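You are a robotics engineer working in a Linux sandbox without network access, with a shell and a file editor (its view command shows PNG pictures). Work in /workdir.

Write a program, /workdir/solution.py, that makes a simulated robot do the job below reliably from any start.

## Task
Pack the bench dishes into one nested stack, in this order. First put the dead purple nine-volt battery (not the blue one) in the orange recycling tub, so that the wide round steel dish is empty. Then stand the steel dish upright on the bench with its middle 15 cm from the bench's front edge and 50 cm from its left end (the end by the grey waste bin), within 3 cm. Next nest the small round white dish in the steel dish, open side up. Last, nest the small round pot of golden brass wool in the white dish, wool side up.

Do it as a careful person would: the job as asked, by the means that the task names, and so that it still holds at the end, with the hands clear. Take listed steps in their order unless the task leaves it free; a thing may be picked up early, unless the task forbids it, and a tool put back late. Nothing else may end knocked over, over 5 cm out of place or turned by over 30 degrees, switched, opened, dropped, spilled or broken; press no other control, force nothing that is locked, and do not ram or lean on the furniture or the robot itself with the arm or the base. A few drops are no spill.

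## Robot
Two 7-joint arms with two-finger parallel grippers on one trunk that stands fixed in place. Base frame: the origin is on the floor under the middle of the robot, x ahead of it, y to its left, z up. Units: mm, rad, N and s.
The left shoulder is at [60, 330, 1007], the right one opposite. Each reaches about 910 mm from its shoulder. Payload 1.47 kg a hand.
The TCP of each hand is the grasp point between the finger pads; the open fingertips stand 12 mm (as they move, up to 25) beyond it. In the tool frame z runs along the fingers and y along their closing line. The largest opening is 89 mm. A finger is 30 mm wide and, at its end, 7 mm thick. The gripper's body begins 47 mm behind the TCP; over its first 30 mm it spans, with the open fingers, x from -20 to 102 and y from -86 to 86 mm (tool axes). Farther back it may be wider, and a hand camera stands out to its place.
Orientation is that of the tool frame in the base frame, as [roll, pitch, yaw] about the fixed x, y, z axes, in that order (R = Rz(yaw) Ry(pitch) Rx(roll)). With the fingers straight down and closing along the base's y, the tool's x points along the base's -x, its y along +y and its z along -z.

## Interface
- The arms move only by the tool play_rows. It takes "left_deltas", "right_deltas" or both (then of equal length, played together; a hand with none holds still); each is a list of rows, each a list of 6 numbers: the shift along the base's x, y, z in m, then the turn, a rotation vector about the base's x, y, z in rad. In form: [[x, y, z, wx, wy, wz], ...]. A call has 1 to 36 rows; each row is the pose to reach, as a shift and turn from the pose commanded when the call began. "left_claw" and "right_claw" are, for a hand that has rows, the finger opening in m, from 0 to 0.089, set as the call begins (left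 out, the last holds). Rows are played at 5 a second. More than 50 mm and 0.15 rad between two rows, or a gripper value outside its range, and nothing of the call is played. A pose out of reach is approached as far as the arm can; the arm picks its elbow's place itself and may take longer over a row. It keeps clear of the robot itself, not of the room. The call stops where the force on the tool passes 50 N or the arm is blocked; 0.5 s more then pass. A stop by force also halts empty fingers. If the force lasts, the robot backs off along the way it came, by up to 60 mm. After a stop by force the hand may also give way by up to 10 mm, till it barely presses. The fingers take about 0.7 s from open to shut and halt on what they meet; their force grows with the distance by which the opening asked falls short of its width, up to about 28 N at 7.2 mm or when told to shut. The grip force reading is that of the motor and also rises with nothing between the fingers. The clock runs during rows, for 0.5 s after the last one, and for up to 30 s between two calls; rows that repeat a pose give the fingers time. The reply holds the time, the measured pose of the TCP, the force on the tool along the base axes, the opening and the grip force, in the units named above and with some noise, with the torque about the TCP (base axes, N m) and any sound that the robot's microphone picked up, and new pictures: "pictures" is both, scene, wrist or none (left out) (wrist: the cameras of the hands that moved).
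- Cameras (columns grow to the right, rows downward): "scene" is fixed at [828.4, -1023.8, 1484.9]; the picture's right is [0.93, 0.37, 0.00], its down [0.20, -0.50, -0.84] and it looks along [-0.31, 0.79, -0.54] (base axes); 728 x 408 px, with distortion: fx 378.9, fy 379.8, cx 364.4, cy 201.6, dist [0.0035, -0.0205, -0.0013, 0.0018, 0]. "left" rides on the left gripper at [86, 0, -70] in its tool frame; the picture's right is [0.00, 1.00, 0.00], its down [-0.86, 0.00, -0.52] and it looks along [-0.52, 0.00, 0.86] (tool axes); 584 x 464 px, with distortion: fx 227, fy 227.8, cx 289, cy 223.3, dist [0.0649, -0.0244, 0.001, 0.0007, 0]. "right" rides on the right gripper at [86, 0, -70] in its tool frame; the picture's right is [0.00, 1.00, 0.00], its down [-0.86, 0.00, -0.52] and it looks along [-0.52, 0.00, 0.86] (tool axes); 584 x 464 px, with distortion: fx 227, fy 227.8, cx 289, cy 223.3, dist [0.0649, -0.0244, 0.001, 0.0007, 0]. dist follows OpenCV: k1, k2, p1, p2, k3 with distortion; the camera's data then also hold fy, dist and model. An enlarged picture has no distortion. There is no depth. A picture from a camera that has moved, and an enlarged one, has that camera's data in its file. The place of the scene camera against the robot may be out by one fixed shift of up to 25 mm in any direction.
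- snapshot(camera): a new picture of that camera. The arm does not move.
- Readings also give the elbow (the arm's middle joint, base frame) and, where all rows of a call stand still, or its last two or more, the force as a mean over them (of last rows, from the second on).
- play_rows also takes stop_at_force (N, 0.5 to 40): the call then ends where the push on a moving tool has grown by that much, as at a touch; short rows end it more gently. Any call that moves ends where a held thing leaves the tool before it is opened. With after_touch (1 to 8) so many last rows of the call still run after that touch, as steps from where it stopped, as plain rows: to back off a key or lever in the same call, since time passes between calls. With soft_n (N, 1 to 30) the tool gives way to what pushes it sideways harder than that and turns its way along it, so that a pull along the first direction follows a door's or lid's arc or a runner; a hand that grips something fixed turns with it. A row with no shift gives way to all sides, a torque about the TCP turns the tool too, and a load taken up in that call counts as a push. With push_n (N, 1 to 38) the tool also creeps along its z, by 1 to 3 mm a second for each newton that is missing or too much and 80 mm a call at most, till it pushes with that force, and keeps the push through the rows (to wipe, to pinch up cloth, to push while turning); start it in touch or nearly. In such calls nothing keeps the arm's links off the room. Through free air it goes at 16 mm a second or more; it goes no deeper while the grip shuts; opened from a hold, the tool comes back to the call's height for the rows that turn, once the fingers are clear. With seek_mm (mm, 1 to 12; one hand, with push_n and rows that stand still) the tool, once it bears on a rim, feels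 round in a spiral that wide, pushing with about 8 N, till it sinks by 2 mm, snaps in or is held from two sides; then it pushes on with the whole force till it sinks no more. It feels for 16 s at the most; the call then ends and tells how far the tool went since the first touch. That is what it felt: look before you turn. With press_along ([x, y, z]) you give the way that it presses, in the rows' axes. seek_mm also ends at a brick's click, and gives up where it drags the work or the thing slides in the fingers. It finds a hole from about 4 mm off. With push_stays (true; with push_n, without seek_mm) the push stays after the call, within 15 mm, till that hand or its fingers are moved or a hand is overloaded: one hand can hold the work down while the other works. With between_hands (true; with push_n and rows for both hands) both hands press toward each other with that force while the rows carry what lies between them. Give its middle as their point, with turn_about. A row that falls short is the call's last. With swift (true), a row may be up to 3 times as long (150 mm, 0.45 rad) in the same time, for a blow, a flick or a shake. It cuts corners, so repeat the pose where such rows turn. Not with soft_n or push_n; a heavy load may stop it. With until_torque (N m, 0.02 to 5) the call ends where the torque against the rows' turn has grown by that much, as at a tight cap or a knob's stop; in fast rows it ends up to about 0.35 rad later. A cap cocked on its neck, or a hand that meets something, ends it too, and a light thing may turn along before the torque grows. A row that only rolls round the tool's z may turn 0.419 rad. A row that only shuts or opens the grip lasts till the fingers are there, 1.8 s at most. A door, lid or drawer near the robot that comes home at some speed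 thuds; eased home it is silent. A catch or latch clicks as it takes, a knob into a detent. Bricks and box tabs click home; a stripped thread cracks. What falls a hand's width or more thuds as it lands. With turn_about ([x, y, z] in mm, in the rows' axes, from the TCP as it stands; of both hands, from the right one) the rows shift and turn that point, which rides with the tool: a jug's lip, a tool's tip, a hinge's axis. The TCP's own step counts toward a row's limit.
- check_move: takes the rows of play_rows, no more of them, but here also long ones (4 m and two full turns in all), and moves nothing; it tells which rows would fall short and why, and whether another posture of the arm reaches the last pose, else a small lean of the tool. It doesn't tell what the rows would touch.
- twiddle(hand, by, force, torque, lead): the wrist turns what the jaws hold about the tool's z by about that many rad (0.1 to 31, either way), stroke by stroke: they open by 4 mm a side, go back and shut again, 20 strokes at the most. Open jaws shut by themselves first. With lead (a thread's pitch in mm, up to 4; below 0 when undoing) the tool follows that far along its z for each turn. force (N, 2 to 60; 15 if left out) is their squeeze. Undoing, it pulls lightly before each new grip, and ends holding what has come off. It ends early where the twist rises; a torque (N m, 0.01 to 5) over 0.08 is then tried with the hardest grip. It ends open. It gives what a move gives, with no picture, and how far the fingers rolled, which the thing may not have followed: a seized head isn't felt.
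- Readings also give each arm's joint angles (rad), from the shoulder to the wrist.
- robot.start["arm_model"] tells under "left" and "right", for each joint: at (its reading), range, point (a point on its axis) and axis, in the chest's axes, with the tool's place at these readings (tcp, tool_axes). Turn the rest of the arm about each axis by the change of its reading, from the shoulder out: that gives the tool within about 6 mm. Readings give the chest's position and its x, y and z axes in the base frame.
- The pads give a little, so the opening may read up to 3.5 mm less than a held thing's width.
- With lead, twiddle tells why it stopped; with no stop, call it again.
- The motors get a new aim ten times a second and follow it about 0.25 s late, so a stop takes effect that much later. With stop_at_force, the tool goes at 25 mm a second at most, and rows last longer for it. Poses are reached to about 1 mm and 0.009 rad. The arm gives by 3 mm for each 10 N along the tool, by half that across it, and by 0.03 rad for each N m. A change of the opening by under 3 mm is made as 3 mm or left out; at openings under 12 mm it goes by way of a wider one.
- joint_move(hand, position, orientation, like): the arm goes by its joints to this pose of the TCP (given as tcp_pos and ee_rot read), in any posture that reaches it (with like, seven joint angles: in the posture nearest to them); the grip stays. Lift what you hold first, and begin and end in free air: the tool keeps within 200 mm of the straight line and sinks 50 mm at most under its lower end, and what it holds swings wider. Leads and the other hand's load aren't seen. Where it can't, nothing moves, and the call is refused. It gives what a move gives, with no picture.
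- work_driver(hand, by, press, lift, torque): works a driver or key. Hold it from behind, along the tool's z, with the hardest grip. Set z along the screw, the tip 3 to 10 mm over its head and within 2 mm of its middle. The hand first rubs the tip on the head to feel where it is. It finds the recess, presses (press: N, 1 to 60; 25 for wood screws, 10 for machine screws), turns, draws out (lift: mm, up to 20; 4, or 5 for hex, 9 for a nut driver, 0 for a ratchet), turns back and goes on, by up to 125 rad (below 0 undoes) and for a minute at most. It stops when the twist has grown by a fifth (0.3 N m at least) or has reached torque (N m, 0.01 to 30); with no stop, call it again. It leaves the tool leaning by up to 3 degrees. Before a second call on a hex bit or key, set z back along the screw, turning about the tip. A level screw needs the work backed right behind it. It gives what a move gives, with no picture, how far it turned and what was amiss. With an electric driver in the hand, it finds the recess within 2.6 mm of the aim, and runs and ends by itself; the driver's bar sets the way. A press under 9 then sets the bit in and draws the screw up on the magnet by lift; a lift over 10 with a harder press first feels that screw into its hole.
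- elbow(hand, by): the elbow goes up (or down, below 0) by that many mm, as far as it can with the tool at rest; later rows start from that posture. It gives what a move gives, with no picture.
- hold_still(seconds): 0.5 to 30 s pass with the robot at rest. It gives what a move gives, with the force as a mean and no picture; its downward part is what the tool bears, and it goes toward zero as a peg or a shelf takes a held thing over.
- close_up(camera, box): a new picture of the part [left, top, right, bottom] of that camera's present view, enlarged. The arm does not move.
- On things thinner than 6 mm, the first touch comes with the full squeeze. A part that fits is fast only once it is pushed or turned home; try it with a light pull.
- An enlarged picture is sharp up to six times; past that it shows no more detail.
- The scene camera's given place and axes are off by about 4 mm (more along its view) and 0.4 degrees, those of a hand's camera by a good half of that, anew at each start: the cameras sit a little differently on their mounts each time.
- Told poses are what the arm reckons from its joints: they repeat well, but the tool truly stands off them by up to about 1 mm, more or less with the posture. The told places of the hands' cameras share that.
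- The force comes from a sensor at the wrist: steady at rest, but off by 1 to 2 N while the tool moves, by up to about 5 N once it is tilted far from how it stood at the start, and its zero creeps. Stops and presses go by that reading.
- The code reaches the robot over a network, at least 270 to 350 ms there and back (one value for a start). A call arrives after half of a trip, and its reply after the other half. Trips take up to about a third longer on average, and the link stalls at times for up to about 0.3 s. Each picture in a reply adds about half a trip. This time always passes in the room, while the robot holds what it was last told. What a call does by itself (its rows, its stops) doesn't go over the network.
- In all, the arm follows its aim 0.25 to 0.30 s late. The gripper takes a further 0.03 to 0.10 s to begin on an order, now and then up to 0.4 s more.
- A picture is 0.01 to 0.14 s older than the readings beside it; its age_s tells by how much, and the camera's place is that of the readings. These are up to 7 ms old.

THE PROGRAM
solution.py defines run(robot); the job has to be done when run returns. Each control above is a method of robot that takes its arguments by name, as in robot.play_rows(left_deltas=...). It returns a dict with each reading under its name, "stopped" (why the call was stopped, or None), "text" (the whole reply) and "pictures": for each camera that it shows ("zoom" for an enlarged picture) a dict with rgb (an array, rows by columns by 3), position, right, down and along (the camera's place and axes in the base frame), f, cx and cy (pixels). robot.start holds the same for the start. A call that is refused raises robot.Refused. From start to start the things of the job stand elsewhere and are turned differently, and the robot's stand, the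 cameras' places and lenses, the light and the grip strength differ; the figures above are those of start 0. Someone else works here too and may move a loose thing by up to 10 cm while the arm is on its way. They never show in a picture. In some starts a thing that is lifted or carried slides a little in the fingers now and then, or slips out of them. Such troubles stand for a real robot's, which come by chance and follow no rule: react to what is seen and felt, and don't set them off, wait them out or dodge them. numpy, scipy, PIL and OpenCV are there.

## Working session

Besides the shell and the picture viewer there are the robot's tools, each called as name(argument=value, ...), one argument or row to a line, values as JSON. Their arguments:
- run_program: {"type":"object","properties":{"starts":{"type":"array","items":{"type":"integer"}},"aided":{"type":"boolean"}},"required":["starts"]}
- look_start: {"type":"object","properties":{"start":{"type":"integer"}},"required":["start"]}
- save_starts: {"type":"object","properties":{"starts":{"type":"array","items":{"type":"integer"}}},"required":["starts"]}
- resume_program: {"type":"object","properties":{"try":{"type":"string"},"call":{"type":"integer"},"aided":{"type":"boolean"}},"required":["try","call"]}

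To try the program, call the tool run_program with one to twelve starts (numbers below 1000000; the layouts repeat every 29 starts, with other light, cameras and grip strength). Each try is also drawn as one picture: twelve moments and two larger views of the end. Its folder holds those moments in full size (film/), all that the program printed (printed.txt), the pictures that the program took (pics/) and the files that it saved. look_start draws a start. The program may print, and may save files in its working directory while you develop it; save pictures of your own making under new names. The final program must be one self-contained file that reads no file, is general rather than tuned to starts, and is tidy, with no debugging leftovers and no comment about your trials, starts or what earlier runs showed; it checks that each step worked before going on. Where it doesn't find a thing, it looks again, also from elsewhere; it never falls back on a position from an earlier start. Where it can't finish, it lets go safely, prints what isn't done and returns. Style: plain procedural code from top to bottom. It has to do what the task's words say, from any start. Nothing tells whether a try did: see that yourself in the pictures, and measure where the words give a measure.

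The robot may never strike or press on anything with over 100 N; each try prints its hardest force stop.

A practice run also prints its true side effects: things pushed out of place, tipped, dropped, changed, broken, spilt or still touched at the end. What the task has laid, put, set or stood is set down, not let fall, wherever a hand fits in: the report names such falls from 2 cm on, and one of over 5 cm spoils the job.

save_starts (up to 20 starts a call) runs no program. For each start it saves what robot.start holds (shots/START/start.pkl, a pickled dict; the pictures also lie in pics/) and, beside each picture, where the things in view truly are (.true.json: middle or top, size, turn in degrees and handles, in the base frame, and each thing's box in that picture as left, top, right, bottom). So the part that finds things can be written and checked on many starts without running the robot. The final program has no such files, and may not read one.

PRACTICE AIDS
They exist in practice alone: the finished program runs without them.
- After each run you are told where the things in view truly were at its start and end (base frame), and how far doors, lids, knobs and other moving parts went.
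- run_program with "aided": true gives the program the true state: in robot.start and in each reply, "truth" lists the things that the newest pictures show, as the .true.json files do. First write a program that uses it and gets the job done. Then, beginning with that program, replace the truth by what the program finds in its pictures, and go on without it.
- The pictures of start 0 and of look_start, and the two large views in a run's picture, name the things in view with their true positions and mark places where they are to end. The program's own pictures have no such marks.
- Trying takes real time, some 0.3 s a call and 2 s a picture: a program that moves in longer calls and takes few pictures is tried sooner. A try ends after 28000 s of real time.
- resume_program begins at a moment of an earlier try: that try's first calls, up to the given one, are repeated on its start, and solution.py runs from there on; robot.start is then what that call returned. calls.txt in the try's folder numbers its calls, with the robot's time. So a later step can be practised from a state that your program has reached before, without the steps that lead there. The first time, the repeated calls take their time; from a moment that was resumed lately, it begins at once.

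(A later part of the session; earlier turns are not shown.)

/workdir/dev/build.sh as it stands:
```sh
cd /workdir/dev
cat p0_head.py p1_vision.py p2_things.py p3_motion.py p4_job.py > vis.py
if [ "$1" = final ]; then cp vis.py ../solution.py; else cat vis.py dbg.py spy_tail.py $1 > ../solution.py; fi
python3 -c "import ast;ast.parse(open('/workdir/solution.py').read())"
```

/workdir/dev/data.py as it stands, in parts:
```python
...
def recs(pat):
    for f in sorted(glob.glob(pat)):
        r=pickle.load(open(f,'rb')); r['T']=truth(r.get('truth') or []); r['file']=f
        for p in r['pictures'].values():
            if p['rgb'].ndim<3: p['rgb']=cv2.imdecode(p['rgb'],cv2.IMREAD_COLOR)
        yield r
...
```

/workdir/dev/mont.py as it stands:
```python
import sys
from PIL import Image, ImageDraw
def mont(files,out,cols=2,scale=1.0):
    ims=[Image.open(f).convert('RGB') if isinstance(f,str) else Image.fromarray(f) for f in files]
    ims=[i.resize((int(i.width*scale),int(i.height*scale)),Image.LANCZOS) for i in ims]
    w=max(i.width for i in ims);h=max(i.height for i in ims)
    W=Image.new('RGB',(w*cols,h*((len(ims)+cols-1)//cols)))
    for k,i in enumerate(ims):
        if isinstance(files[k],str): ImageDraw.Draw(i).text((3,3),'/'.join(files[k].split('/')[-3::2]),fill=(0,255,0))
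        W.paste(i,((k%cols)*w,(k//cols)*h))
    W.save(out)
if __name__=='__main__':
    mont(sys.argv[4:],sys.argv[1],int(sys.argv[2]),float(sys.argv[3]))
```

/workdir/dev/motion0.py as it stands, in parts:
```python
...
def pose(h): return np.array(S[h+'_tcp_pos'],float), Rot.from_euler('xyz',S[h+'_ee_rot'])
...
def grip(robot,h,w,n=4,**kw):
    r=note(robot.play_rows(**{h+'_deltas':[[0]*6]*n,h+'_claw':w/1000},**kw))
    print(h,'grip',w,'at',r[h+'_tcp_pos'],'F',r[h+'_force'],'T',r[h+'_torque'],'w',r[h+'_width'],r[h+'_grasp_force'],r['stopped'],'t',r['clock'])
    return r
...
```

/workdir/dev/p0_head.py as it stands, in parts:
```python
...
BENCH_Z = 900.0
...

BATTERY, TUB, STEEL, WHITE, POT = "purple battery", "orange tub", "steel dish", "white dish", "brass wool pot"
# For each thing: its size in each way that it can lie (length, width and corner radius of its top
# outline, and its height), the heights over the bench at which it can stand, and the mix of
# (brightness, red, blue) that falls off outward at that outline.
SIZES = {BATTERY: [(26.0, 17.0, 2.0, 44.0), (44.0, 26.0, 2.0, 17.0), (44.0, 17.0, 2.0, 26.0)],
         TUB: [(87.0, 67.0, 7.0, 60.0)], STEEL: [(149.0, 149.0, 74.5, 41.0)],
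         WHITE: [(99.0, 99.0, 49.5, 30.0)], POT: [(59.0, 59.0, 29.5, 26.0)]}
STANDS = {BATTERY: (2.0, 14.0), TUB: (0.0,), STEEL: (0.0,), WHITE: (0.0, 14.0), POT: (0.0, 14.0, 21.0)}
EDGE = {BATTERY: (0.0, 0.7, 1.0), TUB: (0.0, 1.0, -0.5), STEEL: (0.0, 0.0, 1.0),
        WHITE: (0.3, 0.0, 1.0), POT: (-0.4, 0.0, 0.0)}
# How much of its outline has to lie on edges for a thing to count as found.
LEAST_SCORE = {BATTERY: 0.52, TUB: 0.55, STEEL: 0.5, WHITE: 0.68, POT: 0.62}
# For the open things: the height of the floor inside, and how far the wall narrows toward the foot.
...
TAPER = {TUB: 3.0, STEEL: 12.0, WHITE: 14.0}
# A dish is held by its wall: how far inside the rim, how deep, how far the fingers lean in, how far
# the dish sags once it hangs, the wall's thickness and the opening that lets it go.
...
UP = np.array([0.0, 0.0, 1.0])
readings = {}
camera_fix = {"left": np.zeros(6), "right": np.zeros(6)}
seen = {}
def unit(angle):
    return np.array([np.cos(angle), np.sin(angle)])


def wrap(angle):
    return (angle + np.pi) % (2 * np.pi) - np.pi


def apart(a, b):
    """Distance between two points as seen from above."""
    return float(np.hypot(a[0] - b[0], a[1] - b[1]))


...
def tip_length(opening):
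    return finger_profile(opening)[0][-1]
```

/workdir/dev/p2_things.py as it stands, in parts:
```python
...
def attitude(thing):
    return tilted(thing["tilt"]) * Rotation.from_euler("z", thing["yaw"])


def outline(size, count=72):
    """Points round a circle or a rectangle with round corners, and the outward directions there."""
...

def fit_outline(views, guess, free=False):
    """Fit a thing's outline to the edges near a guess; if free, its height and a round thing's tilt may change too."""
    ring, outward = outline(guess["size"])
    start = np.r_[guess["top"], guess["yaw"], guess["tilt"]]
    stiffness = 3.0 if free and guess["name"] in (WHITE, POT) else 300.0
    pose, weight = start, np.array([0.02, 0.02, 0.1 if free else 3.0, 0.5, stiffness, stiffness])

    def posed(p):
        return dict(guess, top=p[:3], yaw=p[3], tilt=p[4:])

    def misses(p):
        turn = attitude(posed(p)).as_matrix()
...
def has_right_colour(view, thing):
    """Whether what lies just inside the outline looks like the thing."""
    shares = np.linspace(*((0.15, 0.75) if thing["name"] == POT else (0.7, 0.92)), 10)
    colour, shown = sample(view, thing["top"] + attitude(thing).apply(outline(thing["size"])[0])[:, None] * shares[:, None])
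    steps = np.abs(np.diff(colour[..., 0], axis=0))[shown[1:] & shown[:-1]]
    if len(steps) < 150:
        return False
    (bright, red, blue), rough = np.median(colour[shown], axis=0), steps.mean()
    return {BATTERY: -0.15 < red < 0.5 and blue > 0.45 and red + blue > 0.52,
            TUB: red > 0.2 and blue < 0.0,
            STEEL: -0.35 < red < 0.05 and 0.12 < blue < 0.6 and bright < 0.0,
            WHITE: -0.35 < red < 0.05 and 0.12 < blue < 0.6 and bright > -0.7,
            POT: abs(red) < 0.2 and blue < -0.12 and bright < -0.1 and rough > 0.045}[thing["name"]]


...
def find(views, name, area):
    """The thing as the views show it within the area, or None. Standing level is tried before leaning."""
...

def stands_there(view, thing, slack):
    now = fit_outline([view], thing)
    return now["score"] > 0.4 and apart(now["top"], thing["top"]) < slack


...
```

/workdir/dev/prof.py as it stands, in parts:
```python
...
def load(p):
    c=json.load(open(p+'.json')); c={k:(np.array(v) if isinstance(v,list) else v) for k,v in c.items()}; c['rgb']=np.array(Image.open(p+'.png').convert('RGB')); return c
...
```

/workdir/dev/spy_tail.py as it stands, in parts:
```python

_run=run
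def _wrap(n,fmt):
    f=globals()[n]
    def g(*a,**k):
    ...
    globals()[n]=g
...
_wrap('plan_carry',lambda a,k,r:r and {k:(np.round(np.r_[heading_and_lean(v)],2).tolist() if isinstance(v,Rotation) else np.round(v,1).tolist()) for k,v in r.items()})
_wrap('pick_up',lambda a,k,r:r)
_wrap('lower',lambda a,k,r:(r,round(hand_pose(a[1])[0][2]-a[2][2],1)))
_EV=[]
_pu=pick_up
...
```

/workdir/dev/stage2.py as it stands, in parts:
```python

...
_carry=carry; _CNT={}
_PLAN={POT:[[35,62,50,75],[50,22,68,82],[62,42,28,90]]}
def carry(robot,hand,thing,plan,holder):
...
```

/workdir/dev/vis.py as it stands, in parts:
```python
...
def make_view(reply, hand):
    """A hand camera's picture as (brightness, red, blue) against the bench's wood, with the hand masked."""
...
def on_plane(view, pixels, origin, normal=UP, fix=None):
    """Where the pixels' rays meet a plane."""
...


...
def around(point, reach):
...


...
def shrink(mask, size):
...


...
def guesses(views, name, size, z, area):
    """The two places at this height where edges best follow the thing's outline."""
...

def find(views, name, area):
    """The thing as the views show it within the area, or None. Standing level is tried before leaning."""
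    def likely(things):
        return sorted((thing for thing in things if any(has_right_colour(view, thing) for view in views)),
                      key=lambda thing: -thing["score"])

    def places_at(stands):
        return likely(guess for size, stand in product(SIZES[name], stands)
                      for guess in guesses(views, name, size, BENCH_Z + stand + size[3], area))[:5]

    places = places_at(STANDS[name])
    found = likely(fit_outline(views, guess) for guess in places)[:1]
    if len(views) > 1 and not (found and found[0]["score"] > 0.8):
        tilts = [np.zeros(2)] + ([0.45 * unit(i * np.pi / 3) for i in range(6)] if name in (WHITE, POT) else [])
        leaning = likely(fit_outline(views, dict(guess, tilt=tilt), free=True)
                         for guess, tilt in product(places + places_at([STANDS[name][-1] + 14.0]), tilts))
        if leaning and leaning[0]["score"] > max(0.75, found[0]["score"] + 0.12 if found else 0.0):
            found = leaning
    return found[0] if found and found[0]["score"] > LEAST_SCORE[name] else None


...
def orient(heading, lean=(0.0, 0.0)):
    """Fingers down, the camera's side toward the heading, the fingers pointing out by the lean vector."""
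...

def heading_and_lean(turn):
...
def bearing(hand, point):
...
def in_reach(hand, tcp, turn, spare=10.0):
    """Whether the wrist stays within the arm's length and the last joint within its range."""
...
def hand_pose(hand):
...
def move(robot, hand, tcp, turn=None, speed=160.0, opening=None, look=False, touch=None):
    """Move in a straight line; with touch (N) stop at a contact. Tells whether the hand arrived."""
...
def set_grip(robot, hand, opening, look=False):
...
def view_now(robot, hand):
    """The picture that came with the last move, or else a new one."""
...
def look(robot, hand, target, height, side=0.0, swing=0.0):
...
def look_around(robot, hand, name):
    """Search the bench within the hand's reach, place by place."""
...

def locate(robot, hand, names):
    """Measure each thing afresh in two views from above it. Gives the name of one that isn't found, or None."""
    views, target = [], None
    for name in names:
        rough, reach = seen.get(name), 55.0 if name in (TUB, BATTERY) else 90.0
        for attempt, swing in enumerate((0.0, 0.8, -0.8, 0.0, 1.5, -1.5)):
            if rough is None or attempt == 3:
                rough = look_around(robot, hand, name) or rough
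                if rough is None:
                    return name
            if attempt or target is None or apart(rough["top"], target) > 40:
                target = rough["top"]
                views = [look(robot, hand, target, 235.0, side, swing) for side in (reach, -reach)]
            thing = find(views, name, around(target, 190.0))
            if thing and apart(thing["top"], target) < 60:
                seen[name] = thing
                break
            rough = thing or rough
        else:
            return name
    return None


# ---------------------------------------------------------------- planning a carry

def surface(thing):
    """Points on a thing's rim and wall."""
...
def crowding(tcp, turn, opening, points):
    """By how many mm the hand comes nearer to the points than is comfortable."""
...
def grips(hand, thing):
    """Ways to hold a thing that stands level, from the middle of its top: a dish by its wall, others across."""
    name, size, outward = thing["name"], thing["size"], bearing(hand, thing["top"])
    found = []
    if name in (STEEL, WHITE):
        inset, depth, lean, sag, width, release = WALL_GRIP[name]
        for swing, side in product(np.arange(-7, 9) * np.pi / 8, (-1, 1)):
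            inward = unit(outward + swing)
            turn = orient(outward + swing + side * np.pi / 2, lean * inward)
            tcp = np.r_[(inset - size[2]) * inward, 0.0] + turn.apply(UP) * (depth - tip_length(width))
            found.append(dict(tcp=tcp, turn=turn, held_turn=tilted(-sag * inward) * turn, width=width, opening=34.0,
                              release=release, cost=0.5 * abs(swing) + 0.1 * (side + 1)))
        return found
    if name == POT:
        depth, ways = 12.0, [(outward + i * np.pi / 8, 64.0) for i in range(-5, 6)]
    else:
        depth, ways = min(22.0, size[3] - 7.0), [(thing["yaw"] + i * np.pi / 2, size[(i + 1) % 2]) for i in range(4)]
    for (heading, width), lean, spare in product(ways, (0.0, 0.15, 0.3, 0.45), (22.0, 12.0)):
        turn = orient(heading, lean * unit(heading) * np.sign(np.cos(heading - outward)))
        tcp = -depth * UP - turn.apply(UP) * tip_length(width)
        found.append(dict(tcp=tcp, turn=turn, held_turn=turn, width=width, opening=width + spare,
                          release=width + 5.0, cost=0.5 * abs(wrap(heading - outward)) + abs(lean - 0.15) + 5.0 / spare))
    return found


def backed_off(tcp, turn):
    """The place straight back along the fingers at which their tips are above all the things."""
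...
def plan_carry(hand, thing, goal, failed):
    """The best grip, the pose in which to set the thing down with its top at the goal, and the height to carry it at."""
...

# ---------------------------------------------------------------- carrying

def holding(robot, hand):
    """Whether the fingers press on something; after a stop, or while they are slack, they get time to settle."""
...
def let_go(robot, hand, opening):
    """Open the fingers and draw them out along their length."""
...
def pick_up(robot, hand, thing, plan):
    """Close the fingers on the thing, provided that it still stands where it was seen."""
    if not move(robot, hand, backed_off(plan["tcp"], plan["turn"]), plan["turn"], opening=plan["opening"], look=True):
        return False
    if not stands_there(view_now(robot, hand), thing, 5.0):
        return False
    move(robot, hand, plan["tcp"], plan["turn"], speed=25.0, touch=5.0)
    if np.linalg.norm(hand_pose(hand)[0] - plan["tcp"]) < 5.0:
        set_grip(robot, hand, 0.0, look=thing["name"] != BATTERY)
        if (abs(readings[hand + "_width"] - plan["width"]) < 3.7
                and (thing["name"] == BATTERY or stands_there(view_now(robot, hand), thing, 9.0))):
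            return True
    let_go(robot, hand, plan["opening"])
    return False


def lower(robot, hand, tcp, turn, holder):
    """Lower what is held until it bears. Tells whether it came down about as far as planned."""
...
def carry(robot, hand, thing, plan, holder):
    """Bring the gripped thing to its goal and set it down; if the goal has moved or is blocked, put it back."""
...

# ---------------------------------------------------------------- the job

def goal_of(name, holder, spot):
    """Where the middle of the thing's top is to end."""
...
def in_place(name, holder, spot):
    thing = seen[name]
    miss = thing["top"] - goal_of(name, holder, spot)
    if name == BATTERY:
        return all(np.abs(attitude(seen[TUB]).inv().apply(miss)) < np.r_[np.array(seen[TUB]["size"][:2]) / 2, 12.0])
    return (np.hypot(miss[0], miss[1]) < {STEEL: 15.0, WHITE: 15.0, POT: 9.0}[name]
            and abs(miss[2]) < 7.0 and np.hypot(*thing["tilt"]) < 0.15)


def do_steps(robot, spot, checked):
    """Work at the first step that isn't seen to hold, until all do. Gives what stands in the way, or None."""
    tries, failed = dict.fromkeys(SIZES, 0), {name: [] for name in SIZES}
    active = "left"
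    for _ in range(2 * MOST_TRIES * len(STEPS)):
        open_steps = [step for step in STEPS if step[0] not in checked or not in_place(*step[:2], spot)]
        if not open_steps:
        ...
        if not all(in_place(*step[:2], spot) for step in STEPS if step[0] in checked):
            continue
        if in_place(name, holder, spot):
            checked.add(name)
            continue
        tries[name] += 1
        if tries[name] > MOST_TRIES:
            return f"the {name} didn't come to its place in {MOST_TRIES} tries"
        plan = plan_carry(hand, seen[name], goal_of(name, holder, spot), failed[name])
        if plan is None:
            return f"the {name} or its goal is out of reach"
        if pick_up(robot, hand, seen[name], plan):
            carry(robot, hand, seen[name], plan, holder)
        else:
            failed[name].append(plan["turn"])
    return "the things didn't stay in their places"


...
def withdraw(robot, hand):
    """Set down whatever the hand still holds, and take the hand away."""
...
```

View /tmp/a.png

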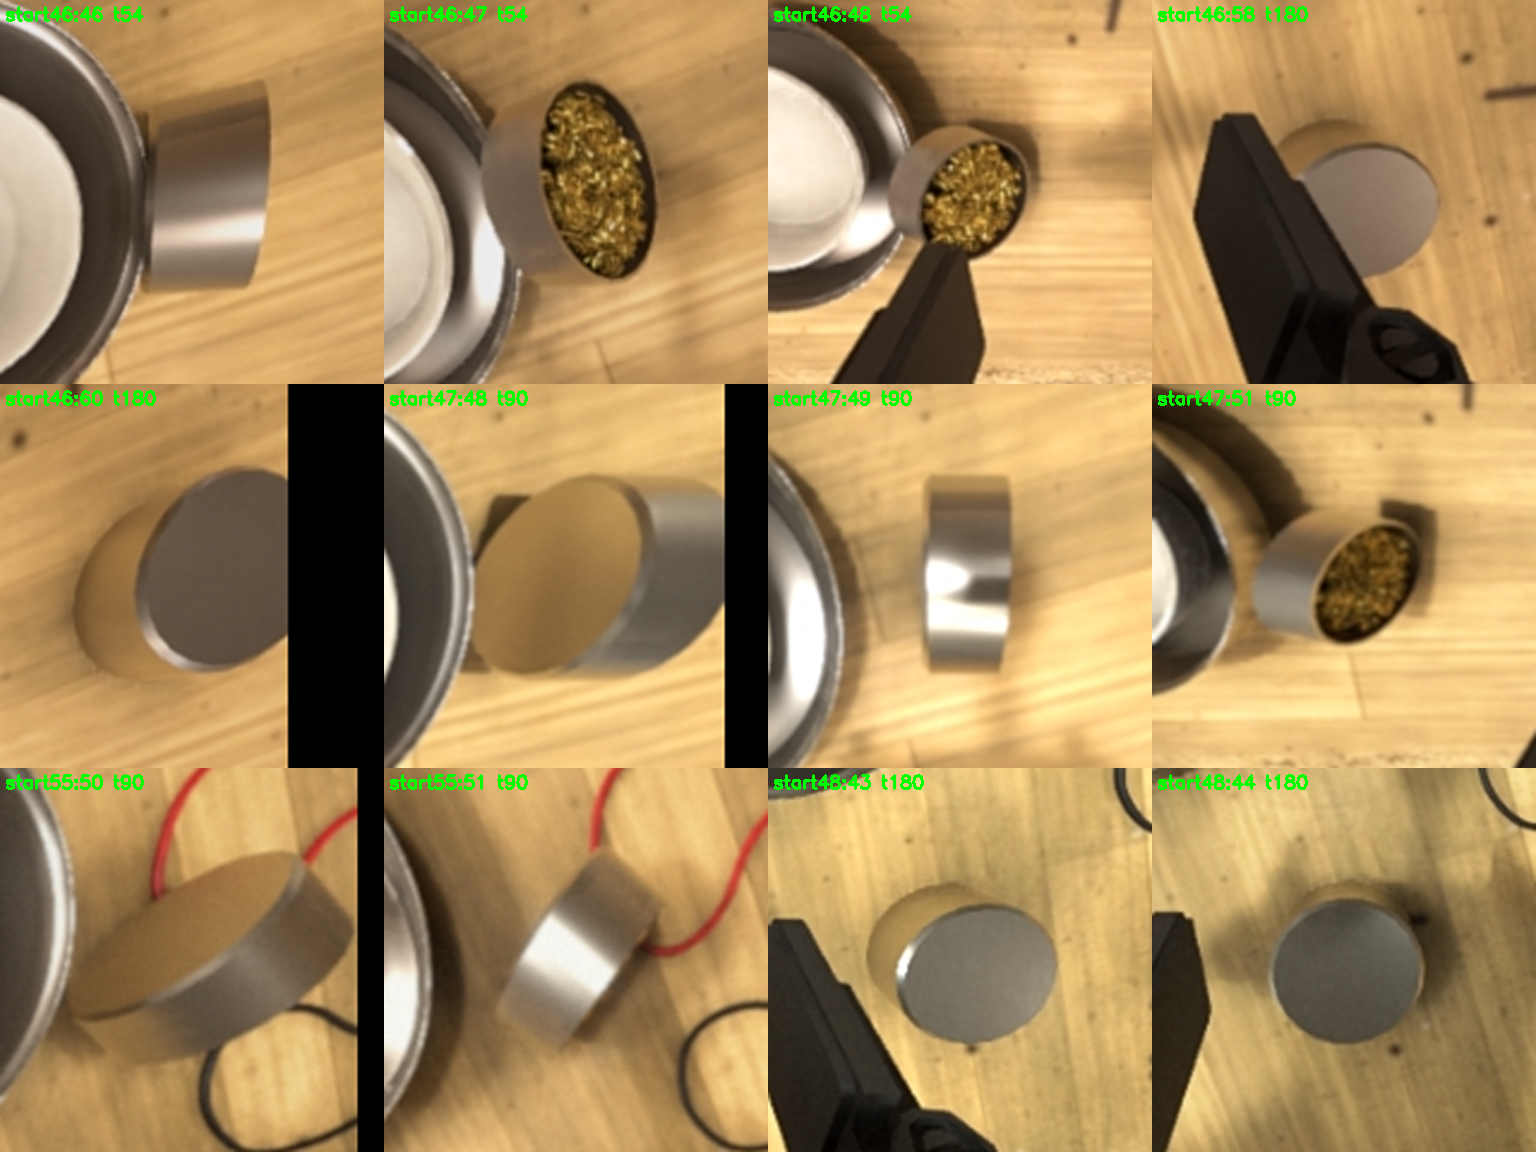

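```bash
cd /workdir/dev; mkdir -p bak; cp p*.py bak/; cat t_pairs.py; cat data.py | head -30; python3 - <<'E'
import pickle
s=pickle.load(open('/workdir/shots/1/start.pkl','rb'))
for j in (s['arm_model']['right']['joints'] if 'joints' in s['arm_model']['right'] else [s['arm_model']['right']]): print(j)
E
```

```text
from t_find import *
import re
def pairs(run):
    """consecutive stereo pairs in a run, with the truth of the moment"""
    T={}; prev=None
    for r in recs(f'/workdir/runs/{run}/rec_*.pkl'):
        T.update({k:t for k,t in r['T'].items() if 'centre' in t})
        hs=[h for h in ('left','right') if h in r['pictures']]
        if len(hs)!=1: prev=None; continue
        h=hs[0]; p=r['pictures'][h]['position']
        if abs(p[2]-1135)>3: prev=None; continue
        if prev is not None and prev[1]==h and 100<V.apart(p,prev[0]['pictures'][h]['position'])<190:
            V.camera_fix[h]=r['fix'][h]
            yield [prev[0],r],h,[V.make_view(prev[0],h),V.make_view(r,h)],dict(T); prev=None
        else: prev=(r,h)
if __name__=='__main__':
  names=[n for n in K if K[n] in sys.argv[1].split(',')]
  for run in sys.argv[2:]:
    for rs,h,vs,T in pairs(run):
        mid=(vs[0]['position']+vs[1]['position'])/2
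        for n in names:
            t=T[K[n]]; c=np.array(t['centre']); d=V.apart(c,mid)
            if h=='left' and n in (V.WHITE,V.POT) and d>190 and V.apart(mid,T['steel']['centre'])>80: continue
            if h=='right' and n in (V.BATTERY,V.TUB): continue
            t0=time.time(); f=V.find(vs,n,V.around(mid,190)); t0=time.time()-t0
            if f is None:
                if d<110: print(run,rs[1]['file'][-7:-4],K[n],'MISSED d%d'%d,c,t['tilt'])
                continue
            m=f['top']-V.attitude(f).apply(V.UP)*(f['size'][3]/2); e=V.apart(m,c); te=np.degrees(np.hypot(*f['tilt']))
            if e>4 or (t['tilt']>3 and n!=V.BATTERY) or te>3 or f['score']<.75: print(run,rs[1]['file'][-7:-4],K[n],'d%d e%.1f dz%.1f tilt %d/%d s%.2f h%d %.1fs'%(d,e,m[2]-c[2],te,t['tilt'],f['score'],f['size'][3],t0))
import pickle,glob,json,numpy as np,cv2,sys
sys.path.insert(0,'/workdir/dev')
from mont import mont
NAMES={'parts dish':'steel','oil dish':'white','brass wool pot':'pot','battery recycling tub':'tub'}
def truth(ts,blue=None):
    T={}
    for t in ts:
        if t['name'] in NAMES: T[NAMES[t['name']]]=t
        elif t['name']=='bare bench front': T['front']=t
    for t in ts:
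        if t['name']=='nine volt battery':
            c=t['centre']
            if c[2]==924 and c[0] in (710,760,810) and c[1] in (-15,35,85): T['blue']=t
            else: T['battery']=t
    return T
def recs(pat):
    for f in sorted(glob.glob(pat)):
        r=pickle.load(open(f,'rb')); r['T']=truth(r.get('truth') or []); r['file']=f
        for p in r['pictures'].values():
            if p['rgb'].ndim<3: p['rgb']=cv2.imdecode(p['rgb'],cv2.IMREAD_COLOR)
        yield r
def starts(ids):
    for i in ids:
        r=pickle.load(open(f'/workdir/shots/{i}/start.pkl','rb')); ts=[]
        for c in ('scene','left','right'): ts+=json.load(open(f'/workdir/shots/{i}/pics/000_{c}.true.json'))['things']
        r['T']=truth(ts); r['file']=f'start{i}'; yield r
def proj(c,P):
    q=(np.asarray(P,float)-c['position'])@np.array([c['right'],c['down'],c['along']]).T
    x,y=q[...,0]/q[...,2],q[...,1]/q[...,2]; k=c.get('dist',np.zeros(5)); r=x*x+y*y; g=1+k[0]*r+k[1]*r*r
    return np.stack([(x*g+2*k[2]*x*y+k[3]*(r+2*x*x))*c['f']+c['cx'],(y*g+k[2]*(r+2*y*y)+2*k[3]*x*y)*c.get('fy',c['f'])+c['cy']],-1)
{'at': [1.26117, -0.29671, -0.52796, 1.41319, -0.16127, 1.98252, -2.45201], 'range': [[-3.05433, 3.05433], [-2.02458, 2.05949], [-3.05433, 3.05433], [-0.05236, 3.15905], [-3.05433, 3.05433], [-1.65806, 3.10669], [-3.05433, 3.05433]], 'point': [[60.0, -330.0, 0.0], [60.0, -330.0, 0.0], [33.9, -411.6, 280.2], [72.3, -378.3, 293.5], [299.2, -208.1, 500.4], [299.2, -208.1, 500.4], [357.9, -159.9, 403.4]], 'axis': [[0.0, 0.0, 1.0], [-0.9525, 0.3047, 0.0], [-0.0891, -0.2785, 0.9563], [-0.6761, 0.722, 0.1473], [0.7084, 0.5818, 0.3995], [-0.6347, 0.7727, 0.0001], [-0.0007, -0.0004, -1.0]], 'slides': [False, False, False, False, False, False, False], 'tcp': [357.8, -159.9, 253.6], 'tool_axes': [[-1.0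, 0.0019, 0.0007], [0.0019, 1.0, -0.0004], [-0.0007, -0.0004, -1.0]]}
```

```bash
cd /workdir/dev; python3 - <<'E'
s=open('p0_head.py').read()
s=s.replace('''"white dish", "brass wool pot"
''','''"white dish", "brass wool pot"
UPTURNED = "upturned pot"
''')
s=s.replace('''WHITE: [(99.0, 99.0, 49.5, 30.0)], POT: [(59.0, 59.0, 29.5, 26.0)]}''','''WHITE: [(99.0, 99.0, 49.5, 30.0)], POT: [(59.0, 59.0, 29.5, 26.0)], UPTURNED: [(62.0, 62.0, 31.0, 26.0)]}''')
s=s.replace('''POT: (0.0, 14.0, 21.0)}''','''POT: (0.0, 14.0, 21.0), UPTURNED: (0.0,)}''')
s=s.replace('''POT: (-0.4, 0.0, 0.0)}''','''POT: (-0.4, 0.0, 0.0), UPTURNED: (0.0, 0.0, 1.0)}''')
s=s.replace('''POT: 0.62}''','''POT: 0.62, UPTURNED: 0.8}''')
open('p0_head.py','w').write(s)
s=open('p2_things.py').read()
s=s.replace('''    ring, outward = outline(guess["size"])
    start =''','''    views = [view for view in views if faces(guess, view)]
    ring, outward = outline(guess["size"])
    start =''')
s=s.replace('''def fit_outline(''','''def faces(thing, view):
    """Whether the thing's top is turned toward the camera."""
    sight = view["position"] - thing["top"]
    return sight @ attitude(thing).apply(UP) > 0.2 * np.linalg.norm(sight)


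def fit_outline(''')
s=s.replace('''    if len(steps) < 150:
''','''    if len(steps) < 150 or not faces(thing, view):
''')
s=s.replace('''            POT: abs(red) < 0.2 and blue < -0.12 and bright < -0.1 and rough > 0.045}[thing["name"]]''','''            POT: abs(red) < 0.2 and blue < -0.12 and bright < -0.1 and rough > 0.045,
            UPTURNED: -0.35 < red < 0.05 and 0.12 < blue < 0.6 and bright < 0.1 and rough < 0.02}[thing["name"]]''')
s=s.replace('''def stands_there(''','''def find_fallen_pot(views, area):
    """The pot on its side, known by its wool, or upside down, known by its bare steel foot; or None."""
    found = []
    for view in views:
        bright, blue = view["colour"][..., 0], view["colour"][..., 2]
        rough = cv2.blur(np.abs(bright - cv2.blur(bright, (5, 5))), (9, 9))
        wool = (view["free"] > 0) & (rough > 0.025) & (cv2.blur(blue, (9, 9)) < -0.12) & (cv2.blur(bright, (9, 9)) < -0.1)
        _, _, stats, middles = cv2.connectedComponentsWithStats(shrink(wool, 5).astype(np.uint8))
        if len(stats) > 1:
            top = on_plane(view, middles[1 + stats[1:, cv2.CC_STAT_AREA].argmax()], (BENCH_Z + 32.0) * UP)[0]
            for tilt, yaw in product((1.0, np.pi / 2), np.arange(12) * np.pi / 6):
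                guess = dict(name=POT, size=SIZES[POT][0], top=top, yaw=0.0, tilt=tilt * unit(yaw))
                found.append(fit_outline(views, guess, free=True))
    found = [pot for pot in found if pot["score"] > 0.75 and any(has_right_colour(view, pot) for view in views)]
    return max(found, key=lambda pot: pot["score"]) if found else find(views, UPTURNED, area)


def stands_there(''')
open('p2_things.py','w').write(s)
E
sh build.sh
cat > t_fallen.py <<'E'
from t_find import *
def pairs(run):
    T={}; prev=None
    for r in recs(f'/workdir/runs/{run}/rec_*.pkl'):
        T.update({k:t for k,t in r['T'].items() if 'centre' in t})
        hs=[h for h in ('left','right') if h in r['pictures']]
        if hs!=['right']: prev=None; continue
        h=hs[0]; p=r['pictures'][h]['position']
        if min(abs(p[2]-1135),abs(p[2]-1200))>3: prev=None; continue
        if prev is not None and 100<V.apart(p,prev['pictures'][h]['position'])<190:
            V.camera_fix[h]=r['fix'][h]
            yield [prev,r],h,[V.make_view(prev,h),V.make_view(r,h)],dict(T); prev=None
        else: prev=r
if __name__=='__main__':
  for run in sys.argv[2:]:
    for rs,h,vs,T in pairs(run):
        mid=(vs[0]['position']+vs[1]['position'])/2
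        t=T['pot']; c=np.array(t['centre']); d=V.apart(c,mid)
        if sys.argv[1]=='fallen' and t['tilt']<20: continue
        area=V.around(mid,190) if mid[2]<1150 else V.WORK_AREA
        t0=time.time()
        f=V.find(vs,V.POT,area) if sys.argv[1]=='fallen' else None
        how='find'
        if f is None: f=V.find_fallen_pot(vs,area); how='fallen'
        t0=time.time()-t0
        if f is None:
            if sys.argv[1]=='fallen': print(run,rs[1]['file'][-7:-4],'none d%d'%d,t['tilt'],'%.1fs'%t0)
            continue
        m=f['top']-V.attitude(f).apply(V.UP)*13; e=V.apart(m,c); te=np.degrees(np.hypot(*f['tilt']))
        if sys.argv[1]=='fallen' or e>4 or f['name']!=V.POT or te>8: print(run,rs[1]['file'][-7:-4],how,f['name'],'d%d e%.1f dz%.1f tilt %d/%d dir %d s%.2f %.1fs'%(d,e,m[2]-c[2],te,t['tilt'],np.degrees(np.arctan2(f['tilt'][1],f['tilt'][0])),f['score'],t0))
E
nproc; for r in 013_start46 013_start47 013_start48 013_start50 013_start52 013_start55; do python3 t_fallen.py fallen $r > /tmp/o_$r.txt 2>&1 & done; wait; cat /tmp/o_013*.txt
```

```text
2
013_start46 043 fallen brass wool pot d93 e2.6 dz-8.4 tilt 55/54 dir -102 s0.92 2.7s
013_start46 045 none d75 54 1.7s
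013_start46 047 fallen brass wool pot d76 e1.0 dz0.7 tilt 55/54 dir -101 s0.99 4.6s
013_start46 049 find brass wool pot d176 e1.2 dz-0.6 tilt 53/54 dir -97 s0.98 2.6s
013_start46 051 find brass wool pot d10 e0.7 dz1.8 tilt 54/54 dir -100 s0.87 5.2s
013_start46 055 fallen upturned pot d183 e1.2 dz-0.4 tilt 0/180 dir -171 s0.92 1.8s
013_start46 057 fallen upturned pot d138 e0.7 dz-0.8 tilt 0/180 dir -154 s0.95 1.4s
013_start46 059 none d138 180 1.6s
013_start46 061 fallen upturned pot d139 e1.2 dz-0.4 tilt 0/180 dir 124 s0.99 0.9s
013_start46 063 none d98 180 0.7s
013_start46 065 fallen upturned pot d276 e3.0 dz-0.2 tilt 0/180 dir 151 s0.82 2.0s
013_start46 067 fallen upturned pot d151 e1.0 dz-0.5 tilt 0/180 dir -120 s0.97 0.7s
013_start46 069 none d203 180 0.6s
013_start46 071 none d328 180 1.0s
013_start46 073 fallen upturned pot d234 e2.4 dz-0.1 tilt 0/180 dir -113 s0.85 0.5s
013_start46 075 fallen upturned pot d138 e0.8 dz-0.9 tilt 0/180 dir -145 s0.92 0.4s
013_start46 077 fallen upturned pot d138 e0.6 dz-0.2 tilt 0/180 dir 159 s0.85 0.5s
013_start47 045 none d116 90 0.3s
013_start47 047 none d101 90 1.0s
013_start47 049 none d101 90 1.3s
013_start47 051 fallen brass wool pot d200 e3.2 dz-3.1 tilt 90/90 dir -106 s1.00 5.3s
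013_start47 053 find brass wool pot d392 e27.0 dz-34.6 tilt 35/90 dir -2 s0.94 7.4s
013_start47 055 none d22 90 2.7s
013_start47 057 none d23 90 1.5s
013_start47 059 none d23 90 2.5s
013_start48 040 none d179 180 0.9s
013_start48 042 fallen upturned pot d133 e1.5 dz-4.9 tilt 0/180 dir 135 s0.88 1.7s
013_start48 044 none d132 180 2.6s
013_start48 046 fallen upturned pot d132 e1.3 dz-5.2 tilt 0/180 dir 164 s0.92 0.4s
013_start48 048 fallen upturned pot d197 e2.5 dz-6.7 tilt 0/180 dir -155 s0.99 1.5s
013_start48 050 none d387 180 2.4s
013_start48 052 fallen upturned pot d87 e1.6 dz-0.6 tilt 0/180 dir 3 s0.95 2.1s
013_start48 054 fallen upturned pot d181 e3.6 dz-0.5 tilt 0/180 dir 103 s0.81 3.1s
013_start48 056 fallen upturned pot d378 e7.2 dz-0.2 tilt 0/180 dir 104 s0.86 2.1s
013_start48 058 none d40 180 2.4s
013_start48 060 fallen upturned pot d134 e1.0 dz-4.4 tilt 0/180 dir 143 s0.93 1.6s
013_start48 062 none d132 180 2.1s
013_start50 047 fallen upturned pot d188 e1.2 dz-0.2 tilt 0/180 dir -171 s0.96 0.2s
013_start50 049 none d155 180 1.4s
013_start50 051 fallen upturned pot d156 e1.0 dz-0.4 tilt 0/180 dir 133 s0.98 0.6s
013_start50 053 none d125 180 5.4s
013_start50 055 fallen upturned pot d319 e1.6 dz-0.2 tilt 0/180 dir 125 s0.96 2.6s
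013_start50 057 fallen upturned pot d98 e1.1 dz-0.5 tilt 0/180 dir -129 s0.99 2.9s
013_start50 059 none d205 180 2.8s
013_start50 061 none d357 180 4.4s
013_start50 063 fallen upturned pot d190 e1.0 dz-0.2 tilt 0/180 dir -170 s0.96 2.1s
013_start50 065 fallen upturned pot d155 e1.3 dz-0.3 tilt 0/180 dir -179 s0.95 1.0s
013_start50 067 fallen upturned pot d144 e0.8 dz-0.1 tilt 0/180 dir -173 s1.00 0.9s
013_start50 069 fallen upturned pot d150 e1.0 dz-1.4 tilt 0/180 dir -152 s0.95 0.3s
013_start52 046 fallen upturned pot d174 e0.7 dz-0.4 tilt 0/180 dir -162 s0.92 1.4s
013_start52 048 none d143 180 2.9s
013_start52 050 fallen upturned pot d143 e1.2 dz-1.0 tilt 0/180 dir 168 s0.97 0.6s
013_start52 052 none d133 180 4.1s
013_start52 054 fallen upturned pot d331 e2.2 dz-0.2 tilt 0/180 dir -161 s0.88 2.3s
013_start52 056 fallen upturned pot d78 e0.9 dz-0.4 tilt 0/180 dir -116 s1.00 2.6s
013_start52 058 none d201 180 4.7s
013_start52 060 fallen upturned pot d363 e2.7 dz-3.2 tilt 0/180 dir 164 s0.92 4.0s
013_start52 062 fallen upturned pot d169 e0.9 dz-0.1 tilt 0/180 dir -126 s0.94 2.0s
013_start52 064 fallen upturned pot d143 e0.8 dz-0.5 tilt 0/180 dir -171 s0.93 0.2s
013_start52 066 fallen upturned pot d133 e0.8 dz-0.4 tilt 0/180 dir 175 s1.00 0.2s
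013_start52 068 none d133 180 0.1s
013_start55 047 none d123 90 1.9s
013_start55 049 none d96 90 1.8s
013_start55 051 none d97 90 1.6s
013_start55 053 none d96 90 0.5s
013_start55 055 fallen brass wool pot d246 e6.4 dz0.5 tilt 87/90 dir -72 s0.75 1.5s
013_start55 057 none d425 90 1.7s
013_start55 059 none d145 90 2.0s
013_start55 061 fallen brass wool pot d200 e0.4 dz0.7 tilt 89/90 dir -61 s0.87 6.1s
013_start55 063 find brass wool pot d399 e20.0 dz-4.1 tilt 34/90 dir -167 s0.86 2.9s
013_start55 065 none d25 90 2.5s
013_start55 067 none d97 90 1.7s
013_start55 069 none d123 90 1.4s
013_start55 071 none d123 90 0.4s
```

```bash
cd /workdir/dev; python3 - <<'E'
s=open('p2_things.py').read()
a=s.index("def find(views"); b=s.index("def stands_there(")
s=s[:a]+'''def sideways_guesses(view):
    """Ways in which the pot may lie on its side, at the largest patch that looks like brass wool."""
    bright, blue = view["colour"][..., 0], view["colour"][..., 2]
    rough = cv2.blur(np.abs(bright - cv2.blur(bright, (5, 5))), (9, 9))
    wool = (view["free"] > 0) & (rough > 0.025) & (cv2.blur(blue, (9, 9)) < -0.12) & (cv2.blur(bright, (9, 9)) < -0.1)
    count, _, stats, middles = cv2.connectedComponentsWithStats(shrink(wool, 5).astype(np.uint8))
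    if count < 2:
        return []
    top = on_plane(view, middles[1 + stats[1:, cv2.CC_STAT_AREA].argmax()], (BENCH_Z + POT_WIDTH / 2) * UP)[0]
    return [dict(name=POT, size=SIZES[POT][0], top=top, yaw=0.0, tilt=tilt * unit(i * np.pi / 6))
            for tilt, i in product((1.0, np.pi / 2), range(12))]


def find(views, name, area):
    """The thing as the views show it within the area, or None. Standing level is tried before leaning or fallen."""
    def likely(things):
        things = [thing for thing in things if thing["score"] > 0.25 and thing["top"][2] > BENCH_Z + 10.0]
        return sorted((thing for thing in things if any(has_right_colour(view, thing) for view in views)),
                      key=lambda thing: -thing["score"])

    def places_at(stands):
        return likely(guess for size, stand in product(SIZES[name], stands)
                      for guess in guesses(views, name, size, BENCH_Z + stand + size[3], area))[:5]

    places = places_at(STANDS[name])
    found = likely(fit_outline(views, guess) for guess in places)[:1]
    if len(views) > 1 and not (found and found[0]["score"] > 0.8):
        tilts = [np.zeros(2)] + ([0.45 * unit(i * np.pi / 3) for i in range(6)] if name in (WHITE, POT) else [])
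        starts = [dict(guess, tilt=tilt) for guess, tilt in product(places + places_at([STANDS[name][-1] + 14.0]), tilts)]
        starts += [guess for view in views if name == POT for guess in sideways_guesses(view)]
        leaning = likely(fit_outline(views, guess, free=True) for guess in starts)
        if leaning and leaning[0]["score"] > max(0.75, found[0]["score"] + 0.12 if found else 0.0):
            found = leaning
    if found and found[0]["score"] > LEAST_SCORE[name]:
        return found[0]
    return find(views, UPTURNED, area) if name == POT else None


def has_fallen(thing):
    return thing["name"] == UPTURNED or (thing["name"] == POT and np.hypot(*thing["tilt"]) > 1.0)


'''+s[b:]
open('p2_things.py','w').write(s)

s=open('p0_head.py').read()
s=s.replace('''# A dish is held by its wall''','''# The pot is held across its width; to be stood up, it is swung till the fingers lean by this much.
POT_WIDTH, MOST_LEAN = 64.0, 1.13
# A dish is held by its wall''')
open('p0_head.py','w').write(s)

s=open('p4_job.py').read()
a=s.index("def locate("); b=s.index("# ---------------------------------------------------------------- planning")
s=s[:a]+'''def overlook(thing):
    """The point over which the thing's top is seen best."""
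    return thing["top"] + attitude(thing).apply(140.0 * UP)


def locate(robot, hand, names):
    """Measure each thing afresh in two views from above it. Gives the name of one that isn't found, or None."""
    views, target = [], None
    for name in names:
        rough, misses = seen.get(name), 0
        for attempt in range(12):
            if rough is None or misses % 5 == 4:
                rough = look_around(robot, hand, name) or rough
                if rough is None:
                    return name
            if attempt or target is None or apart(overlook(rough), target) > 40:
                target, swing = overlook(rough), (0.0, 0.8, -0.8, 1.5)[misses % 4]
                reach = 55.0 if name in (TUB, BATTERY) else 140.0 if name == POT and misses else 90.0
                views = [look(robot, hand, target, 235.0, side, swing) for side in (reach, -reach)]
            thing = find(views, name, around(target, 190.0))
            if thing and apart(overlook(thing), target) < 60:
                seen[name] = thing
                break
            rough, misses = thing or rough, misses + (thing is None)
        else:
            return name
    return None


'''+s[b:]
s=s.replace("(outward + i * np.pi / 8, 64.0)","(outward + i * np.pi / 8, POT_WIDTH)")
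s=s.replace('''# ---------------------------------------------------------------- carrying
''','''def swing_grip(middle, face, heading, lean):
    """The pose that holds the pot a little toward one of its faces, with the fingers leaning along the heading."""
    turn = orient(heading, lean * unit(heading))
    return middle + 8.0 * face + turn.apply(UP) * (9.0 - tip_length(POT_WIDTH)), turn


def plan_stand_up(hand, pot, spot):
    """The grip on a fallen pot, and the poses that swing it wool side up by quarter turns, to the stack's right."""
    face, outward = attitude(pot).apply(UP), bearing(hand, pot["top"])
    if pot["name"] == UPTURNED:
        swing, headings = np.pi / 2, outward + np.arange(-6, 7) * np.pi / 8
    else:
        swing, headings = np.hypot(*pot["tilt"]), [np.arctan2(face[1], face[0])]
    points = np.concatenate([surface(seen[STEEL]), surface(seen[WHITE])])
    starts = [swing_grip(pot["top"] - face * pot["size"][3] / 2, face, heading, MOST_LEAN - swing) for heading in headings]
    starts = [(tcp, turn) for tcp, turn in starts if in_reach(hand, tcp, turn) and in_reach(hand, backed_off(tcp, turn), turn)]
    place = np.r_[spot + (-30.0, -270.0), BENCH_Z]
    for heading in bearing(hand, place) - np.arange(0.0, 1.8, 0.15):
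        side_middle, ahead = place + UP * POT_WIDTH / 2, np.r_[unit(heading), 0.0]
        poses = [swing_grip(side_middle, -ahead, heading, MOST_LEAN), swing_grip(side_middle, ahead, heading, MOST_LEAN - np.pi / 2),
                 swing_grip(place + UP * pot["size"][3] / 2, UP, heading, MOST_LEAN)]
        if starts and all(in_reach(hand, tcp, turn) for tcp, turn in poses + [(backed_off(*poses[2]), poses[2][1])]):
            tcp, turn = min(starts, key=lambda start: crowding(*start, POT_WIDTH + 20.0, points)
                            + abs(wrap(heading_and_lean(start[1])[0] - heading)))
            return dict(tcp=tcp, turn=turn, width=POT_WIDTH, opening=POT_WIDTH + 20.0, poses=poses)
    return None


# ---------------------------------------------------------------- carrying
''')
s=s.replace('''        set_grip(robot, hand, 0.0, look=thing["name"] != BATTERY)
        if (abs(readings[hand + "_width"] - plan["width"]) < 3.7
                and (thing["name"] == BATTERY or stands_there(view_now(robot, hand), thing, 9.0))):''','''        hidden = thing["name"] == BATTERY or has_fallen(thing)
        set_grip(robot, hand, 0.0, look=not hidden)
        if (abs(readings[hand + "_width"] - plan["width"]) < 3.7
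                and (hidden or stands_there(view_now(robot, hand), thing, 9.0))):''')
s=s.replace('''# ---------------------------------------------------------------- the job
''','''def swing_down(robot, hand, tcp, turn):
    """Lift the pot, swing it round and set it down in this pose. Tells whether it stayed in the fingers."""
    return (move(robot, hand, hand_pose(hand)[0] + 45.0 * UP, speed=60.0) and holding(robot, hand)
            and move(robot, hand, tcp + 40.0 * UP, turn, speed=80.0) and holding(robot, hand)
            and lower(robot, hand, tcp, turn, None))


def stand_up(robot, hand, pot, plan):
    """Swing the gripped pot wool side up; from upside down it rests on its side halfway, for a new grip."""
    on_side, new_grip, upright = plan["poses"]
    if pot["name"] == UPTURNED and swing_down(robot, hand, *on_side):
        set_grip(robot, hand, POT_WIDTH + 8.0)
        move(robot, hand, *new_grip)
        set_grip(robot, hand, 0.0)
    if holding(robot, hand):
        swing_down(robot, hand, *upright)
    pot.update(top=hand_pose(hand)[0], tilt=np.zeros(2))
    withdraw(robot, hand)


# ---------------------------------------------------------------- the job
''')
s=s.replace('''    return (np.hypot(miss[0], miss[1]) < {STEEL''','''    return (not has_fallen(thing) and np.hypot(miss[0], miss[1]) < {STEEL''')
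s=s.replace('''        plan = plan_carry(hand, seen[name], goal_of(name, holder, spot), failed[name])
        if plan is None:
            return f"the {name} or its goal is out of reach"
        if pick_up(robot, hand, seen[name], plan):
            carry(robot, hand, seen[name], plan, holder)
        else:
            failed[name].append(plan["turn"])
''','''        thing = seen[name]
        if has_fallen(thing):
            plan = plan_stand_up(hand, thing, spot)
        else:
            plan = plan_carry(hand, thing, goal_of(name, holder, spot), failed[name])
        if plan is None:
            return f"the {name} or its goal is out of reach"
        if not pick_up(robot, hand, thing, plan):
            failed[name].append(plan["turn"])
        elif has_fallen(thing):
            stand_up(robot, hand, thing, plan)
        else:
            carry(robot, hand, thing, plan, holder)
''')
s=s.replace('''    pot.update(top=hand_pose(hand)[0], tilt=np.zeros(2))
    withdraw(robot, hand)
''','''    pot.update(top=hand_pose(hand)[0], tilt=np.zeros(2))
    let_go(robot, hand, plan["opening"])
''')
open('p4_job.py','w').write(s)
s=open('spy_tail.py').read()
s=s.replace("_wrap('pick_up'","_wrap('plan_stand_up',lambda a,k,r:r and [(np.round(t,1).tolist(),np.round(np.r_[heading_and_lean(u)],2).tolist()) for t,u in [(r['tcp'],r['turn'])]+r['poses']])\n_wrap('pick_up'")
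open('spy_tail.py','w').write(s)
s=open('t_fallen.py').read()
s=s.replace("f=V.find(vs,V.POT,area) if sys.argv[1]=='fallen' else None","f=V.find(vs,V.POT,area)").replace("        if f is None: f=V.find_fallen_pot(vs,area); how='fallen'\n","")
open('t_fallen.py','w').write(s)
E
sh build.sh; python3 - <<'E'
import sys; sys.path.insert(0,'/workdir/dev')
import vis as V, numpy as np
for sx in (545,595,645):
  for sy in (-80,20):
    spot=np.array([sx,sy],float)
    V.seen[V.STEEL]=dict(name=V.STEEL,size=V.SIZES[V.STEEL][0],top=np.r_[spot,941],yaw=0,tilt=np.zeros(2))
    V.seen[V.WHITE]=dict(name=V.WHITE,size=V.SIZES[V.WHITE][0],top=np.r_[spot,944],yaw=0,tilt=np.zeros(2))
    out=[]
    for name,tilt,z in ((V.UPTURNED,0,926),(V.POT,1.57,932)):
      for ang in (-2.0,-1.57,-1.0,-0.5):
        pot=dict(name=name,size=V.SIZES[name][0],top=np.r_[spot+150*V.unit(ang),z],yaw=0,tilt=tilt*V.unit(ang))
        p=V.plan_stand_up('right',pot,spot)
        out.append('None' if p is None else '%.1f/%.1f'%(V.heading_and_lean(p['turn'])[0],V.heading_and_lean(p['poses'][0][1])[0]))
    print(spot,out)
E
(python3 t_fallen.py fallen 013_start46 013_start47 > /tmp/o1.txt 2>&1 &  python3 t_fallen.py fallen 013_start55 013_start48 > /tmp/o2.txt 2>&1; wait); cat /tmp/o1.txt /tmp/o2.txt | grep -v "none\|upturned pot d[0-9]* e[0-3]\."
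```

```text
[545. -80.] ['-0.9/-0.8', '-1.0/-0.8', '-1.0/-0.8', '-1.3/-0.8', '-2.0/-0.8', '-1.6/-0.8', '-1.0/-0.8', 'None']
[545.  20.] ['-0.7/-0.6', '-0.4/-0.6', '-1.2/-0.6', '-1.5/-0.6', 'None', '-1.6/-0.6', '-1.0/-0.6', 'None']
[595. -80.] ['-0.9/-0.8', '-0.6/-0.8', '-1.4/-0.8', '-1.7/-0.8', '-2.0/-0.8', '-1.6/-0.8', 'None', 'None']
[595.  20.] ['-0.4/-0.4', '-0.8/-0.4', '-1.2/-0.4', '-2.0/-0.4', 'None', '-1.6/-0.4', 'None', 'None']
[645. -80.] ['-0.6/-0.6', '-1.0/-0.6', '-1.8/-0.6', '-2.1/-0.6', '-2.0/-0.6', '-1.6/-0.6', 'None', 'None']
[645.  20.] ['-0.8/-0.5', '-1.2/-0.5', '-1.6/-0.5', '-2.0/-0.5', '-2.0/-0.5', '-1.6/-0.5', 'None', 'None']
013_start46 043 find brass wool pot d93 e2.6 dz-8.4 tilt 55/54 dir -102 s0.92 1.0s
013_start46 047 find brass wool pot d76 e1.0 dz0.7 tilt 55/54 dir -101 s0.99 1.7s
013_start46 049 find brass wool pot d176 e1.2 dz-0.6 tilt 53/54 dir -97 s0.98 2.0s
013_start46 051 find brass wool pot d10 e4.2 dz-8.3 tilt 54/54 dir -98 s0.99 2.9s
013_start47 051 find brass wool pot d200 e3.2 dz-3.1 tilt 90/90 dir -106 s1.00 1.6s
013_start47 053 find brass wool pot d392 e2.7 dz-1.5 tilt 89/90 dir -107 s1.00 3.0s
013_start55 055 find brass wool pot d246 e6.4 dz0.5 tilt 87/90 dir -72 s0.75 0.6s
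013_start55 061 find brass wool pot d200 e0.4 dz0.7 tilt 89/90 dir -61 s0.87 1.7s
013_start55 063 find brass wool pot d399 e20.0 dz-4.1 tilt 34/90 dir -167 s0.86 1.8s
013_start48 056 find upturned pot d378 e7.2 dz-0.2 tilt 0/180 dir 104 s0.86 0.8s
```

```bash
cd /workdir/dev; python3 - <<'E'
s=open('p4_job.py').read()
a=s.index("def plan_stand_up("); b=s.index("# ---------------------------------------------------------------- carrying")
s=s[:a]+'''def plan_stand_up(hand, pot, spot):
    """The grip on a fallen pot, and the poses that swing it wool side up by quarter turns, to the stack's right."""
    face, outward, half = attitude(pot).apply(UP), bearing(hand, pot["top"]), pot["size"][3] / 2
    if pot["name"] == UPTURNED:
        ways = [(outward + i * np.pi / 8, np.pi / 2) for i in range(-6, 7)]
    else:
        # A swing that falls somewhat short still does: the pot settles on its foot.
        ways = [(np.arctan2(face[1], face[0]), np.hypot(*pot["tilt"]) - short) for short in (0.0, 0.2, 0.4, 0.6)]
    points = np.concatenate([surface(seen[STEEL]), surface(seen[WHITE])])

    def usable(tcp, turn):
        return in_reach(hand, tcp, turn) and in_reach(hand, backed_off(tcp, turn), turn)

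    starts = [swing_grip(pot["top"] - half * face, face, heading, MOST_LEAN - swing) for heading, swing in ways]
    starts = [start for start in starts if usable(*start)]
    place = np.r_[spot + (-30.0, -270.0), BENCH_Z]
    for heading in bearing(hand, place) - np.arange(0.0, 1.8, 0.15):
        on_side, ahead = place + UP * POT_WIDTH / 2, np.r_[unit(heading), 0.0]
        poses = [swing_grip(on_side, -ahead, heading, MOST_LEAN),
                 swing_grip(on_side, ahead, heading, MOST_LEAN - np.pi / 2),
                 swing_grip(place + UP * half, UP, heading, MOST_LEAN)]
        if starts and all(usable(*pose) for pose in poses):
            tcp, turn = min(starts, key=lambda start: crowding(*start, POT_WIDTH + 20.0, points)
                            + (start[1] * poses[1][1].inv()).magnitude())
            return dict(tcp=tcp, turn=turn, width=POT_WIDTH, opening=POT_WIDTH + 20.0, poses=poses)
    return None


'''+s[b:]
open('p4_job.py','w').write(s)
s=open('stage2.py').read()
s=s.replace("[[35,62,50,75],[50,22,68,82],[62,42,28,90]]","[[35,62],[50,22],[62,75]]")
open('stage2.py','w').write(s)
E
sh build.sh stage2.py
```

```text
(no output)
```

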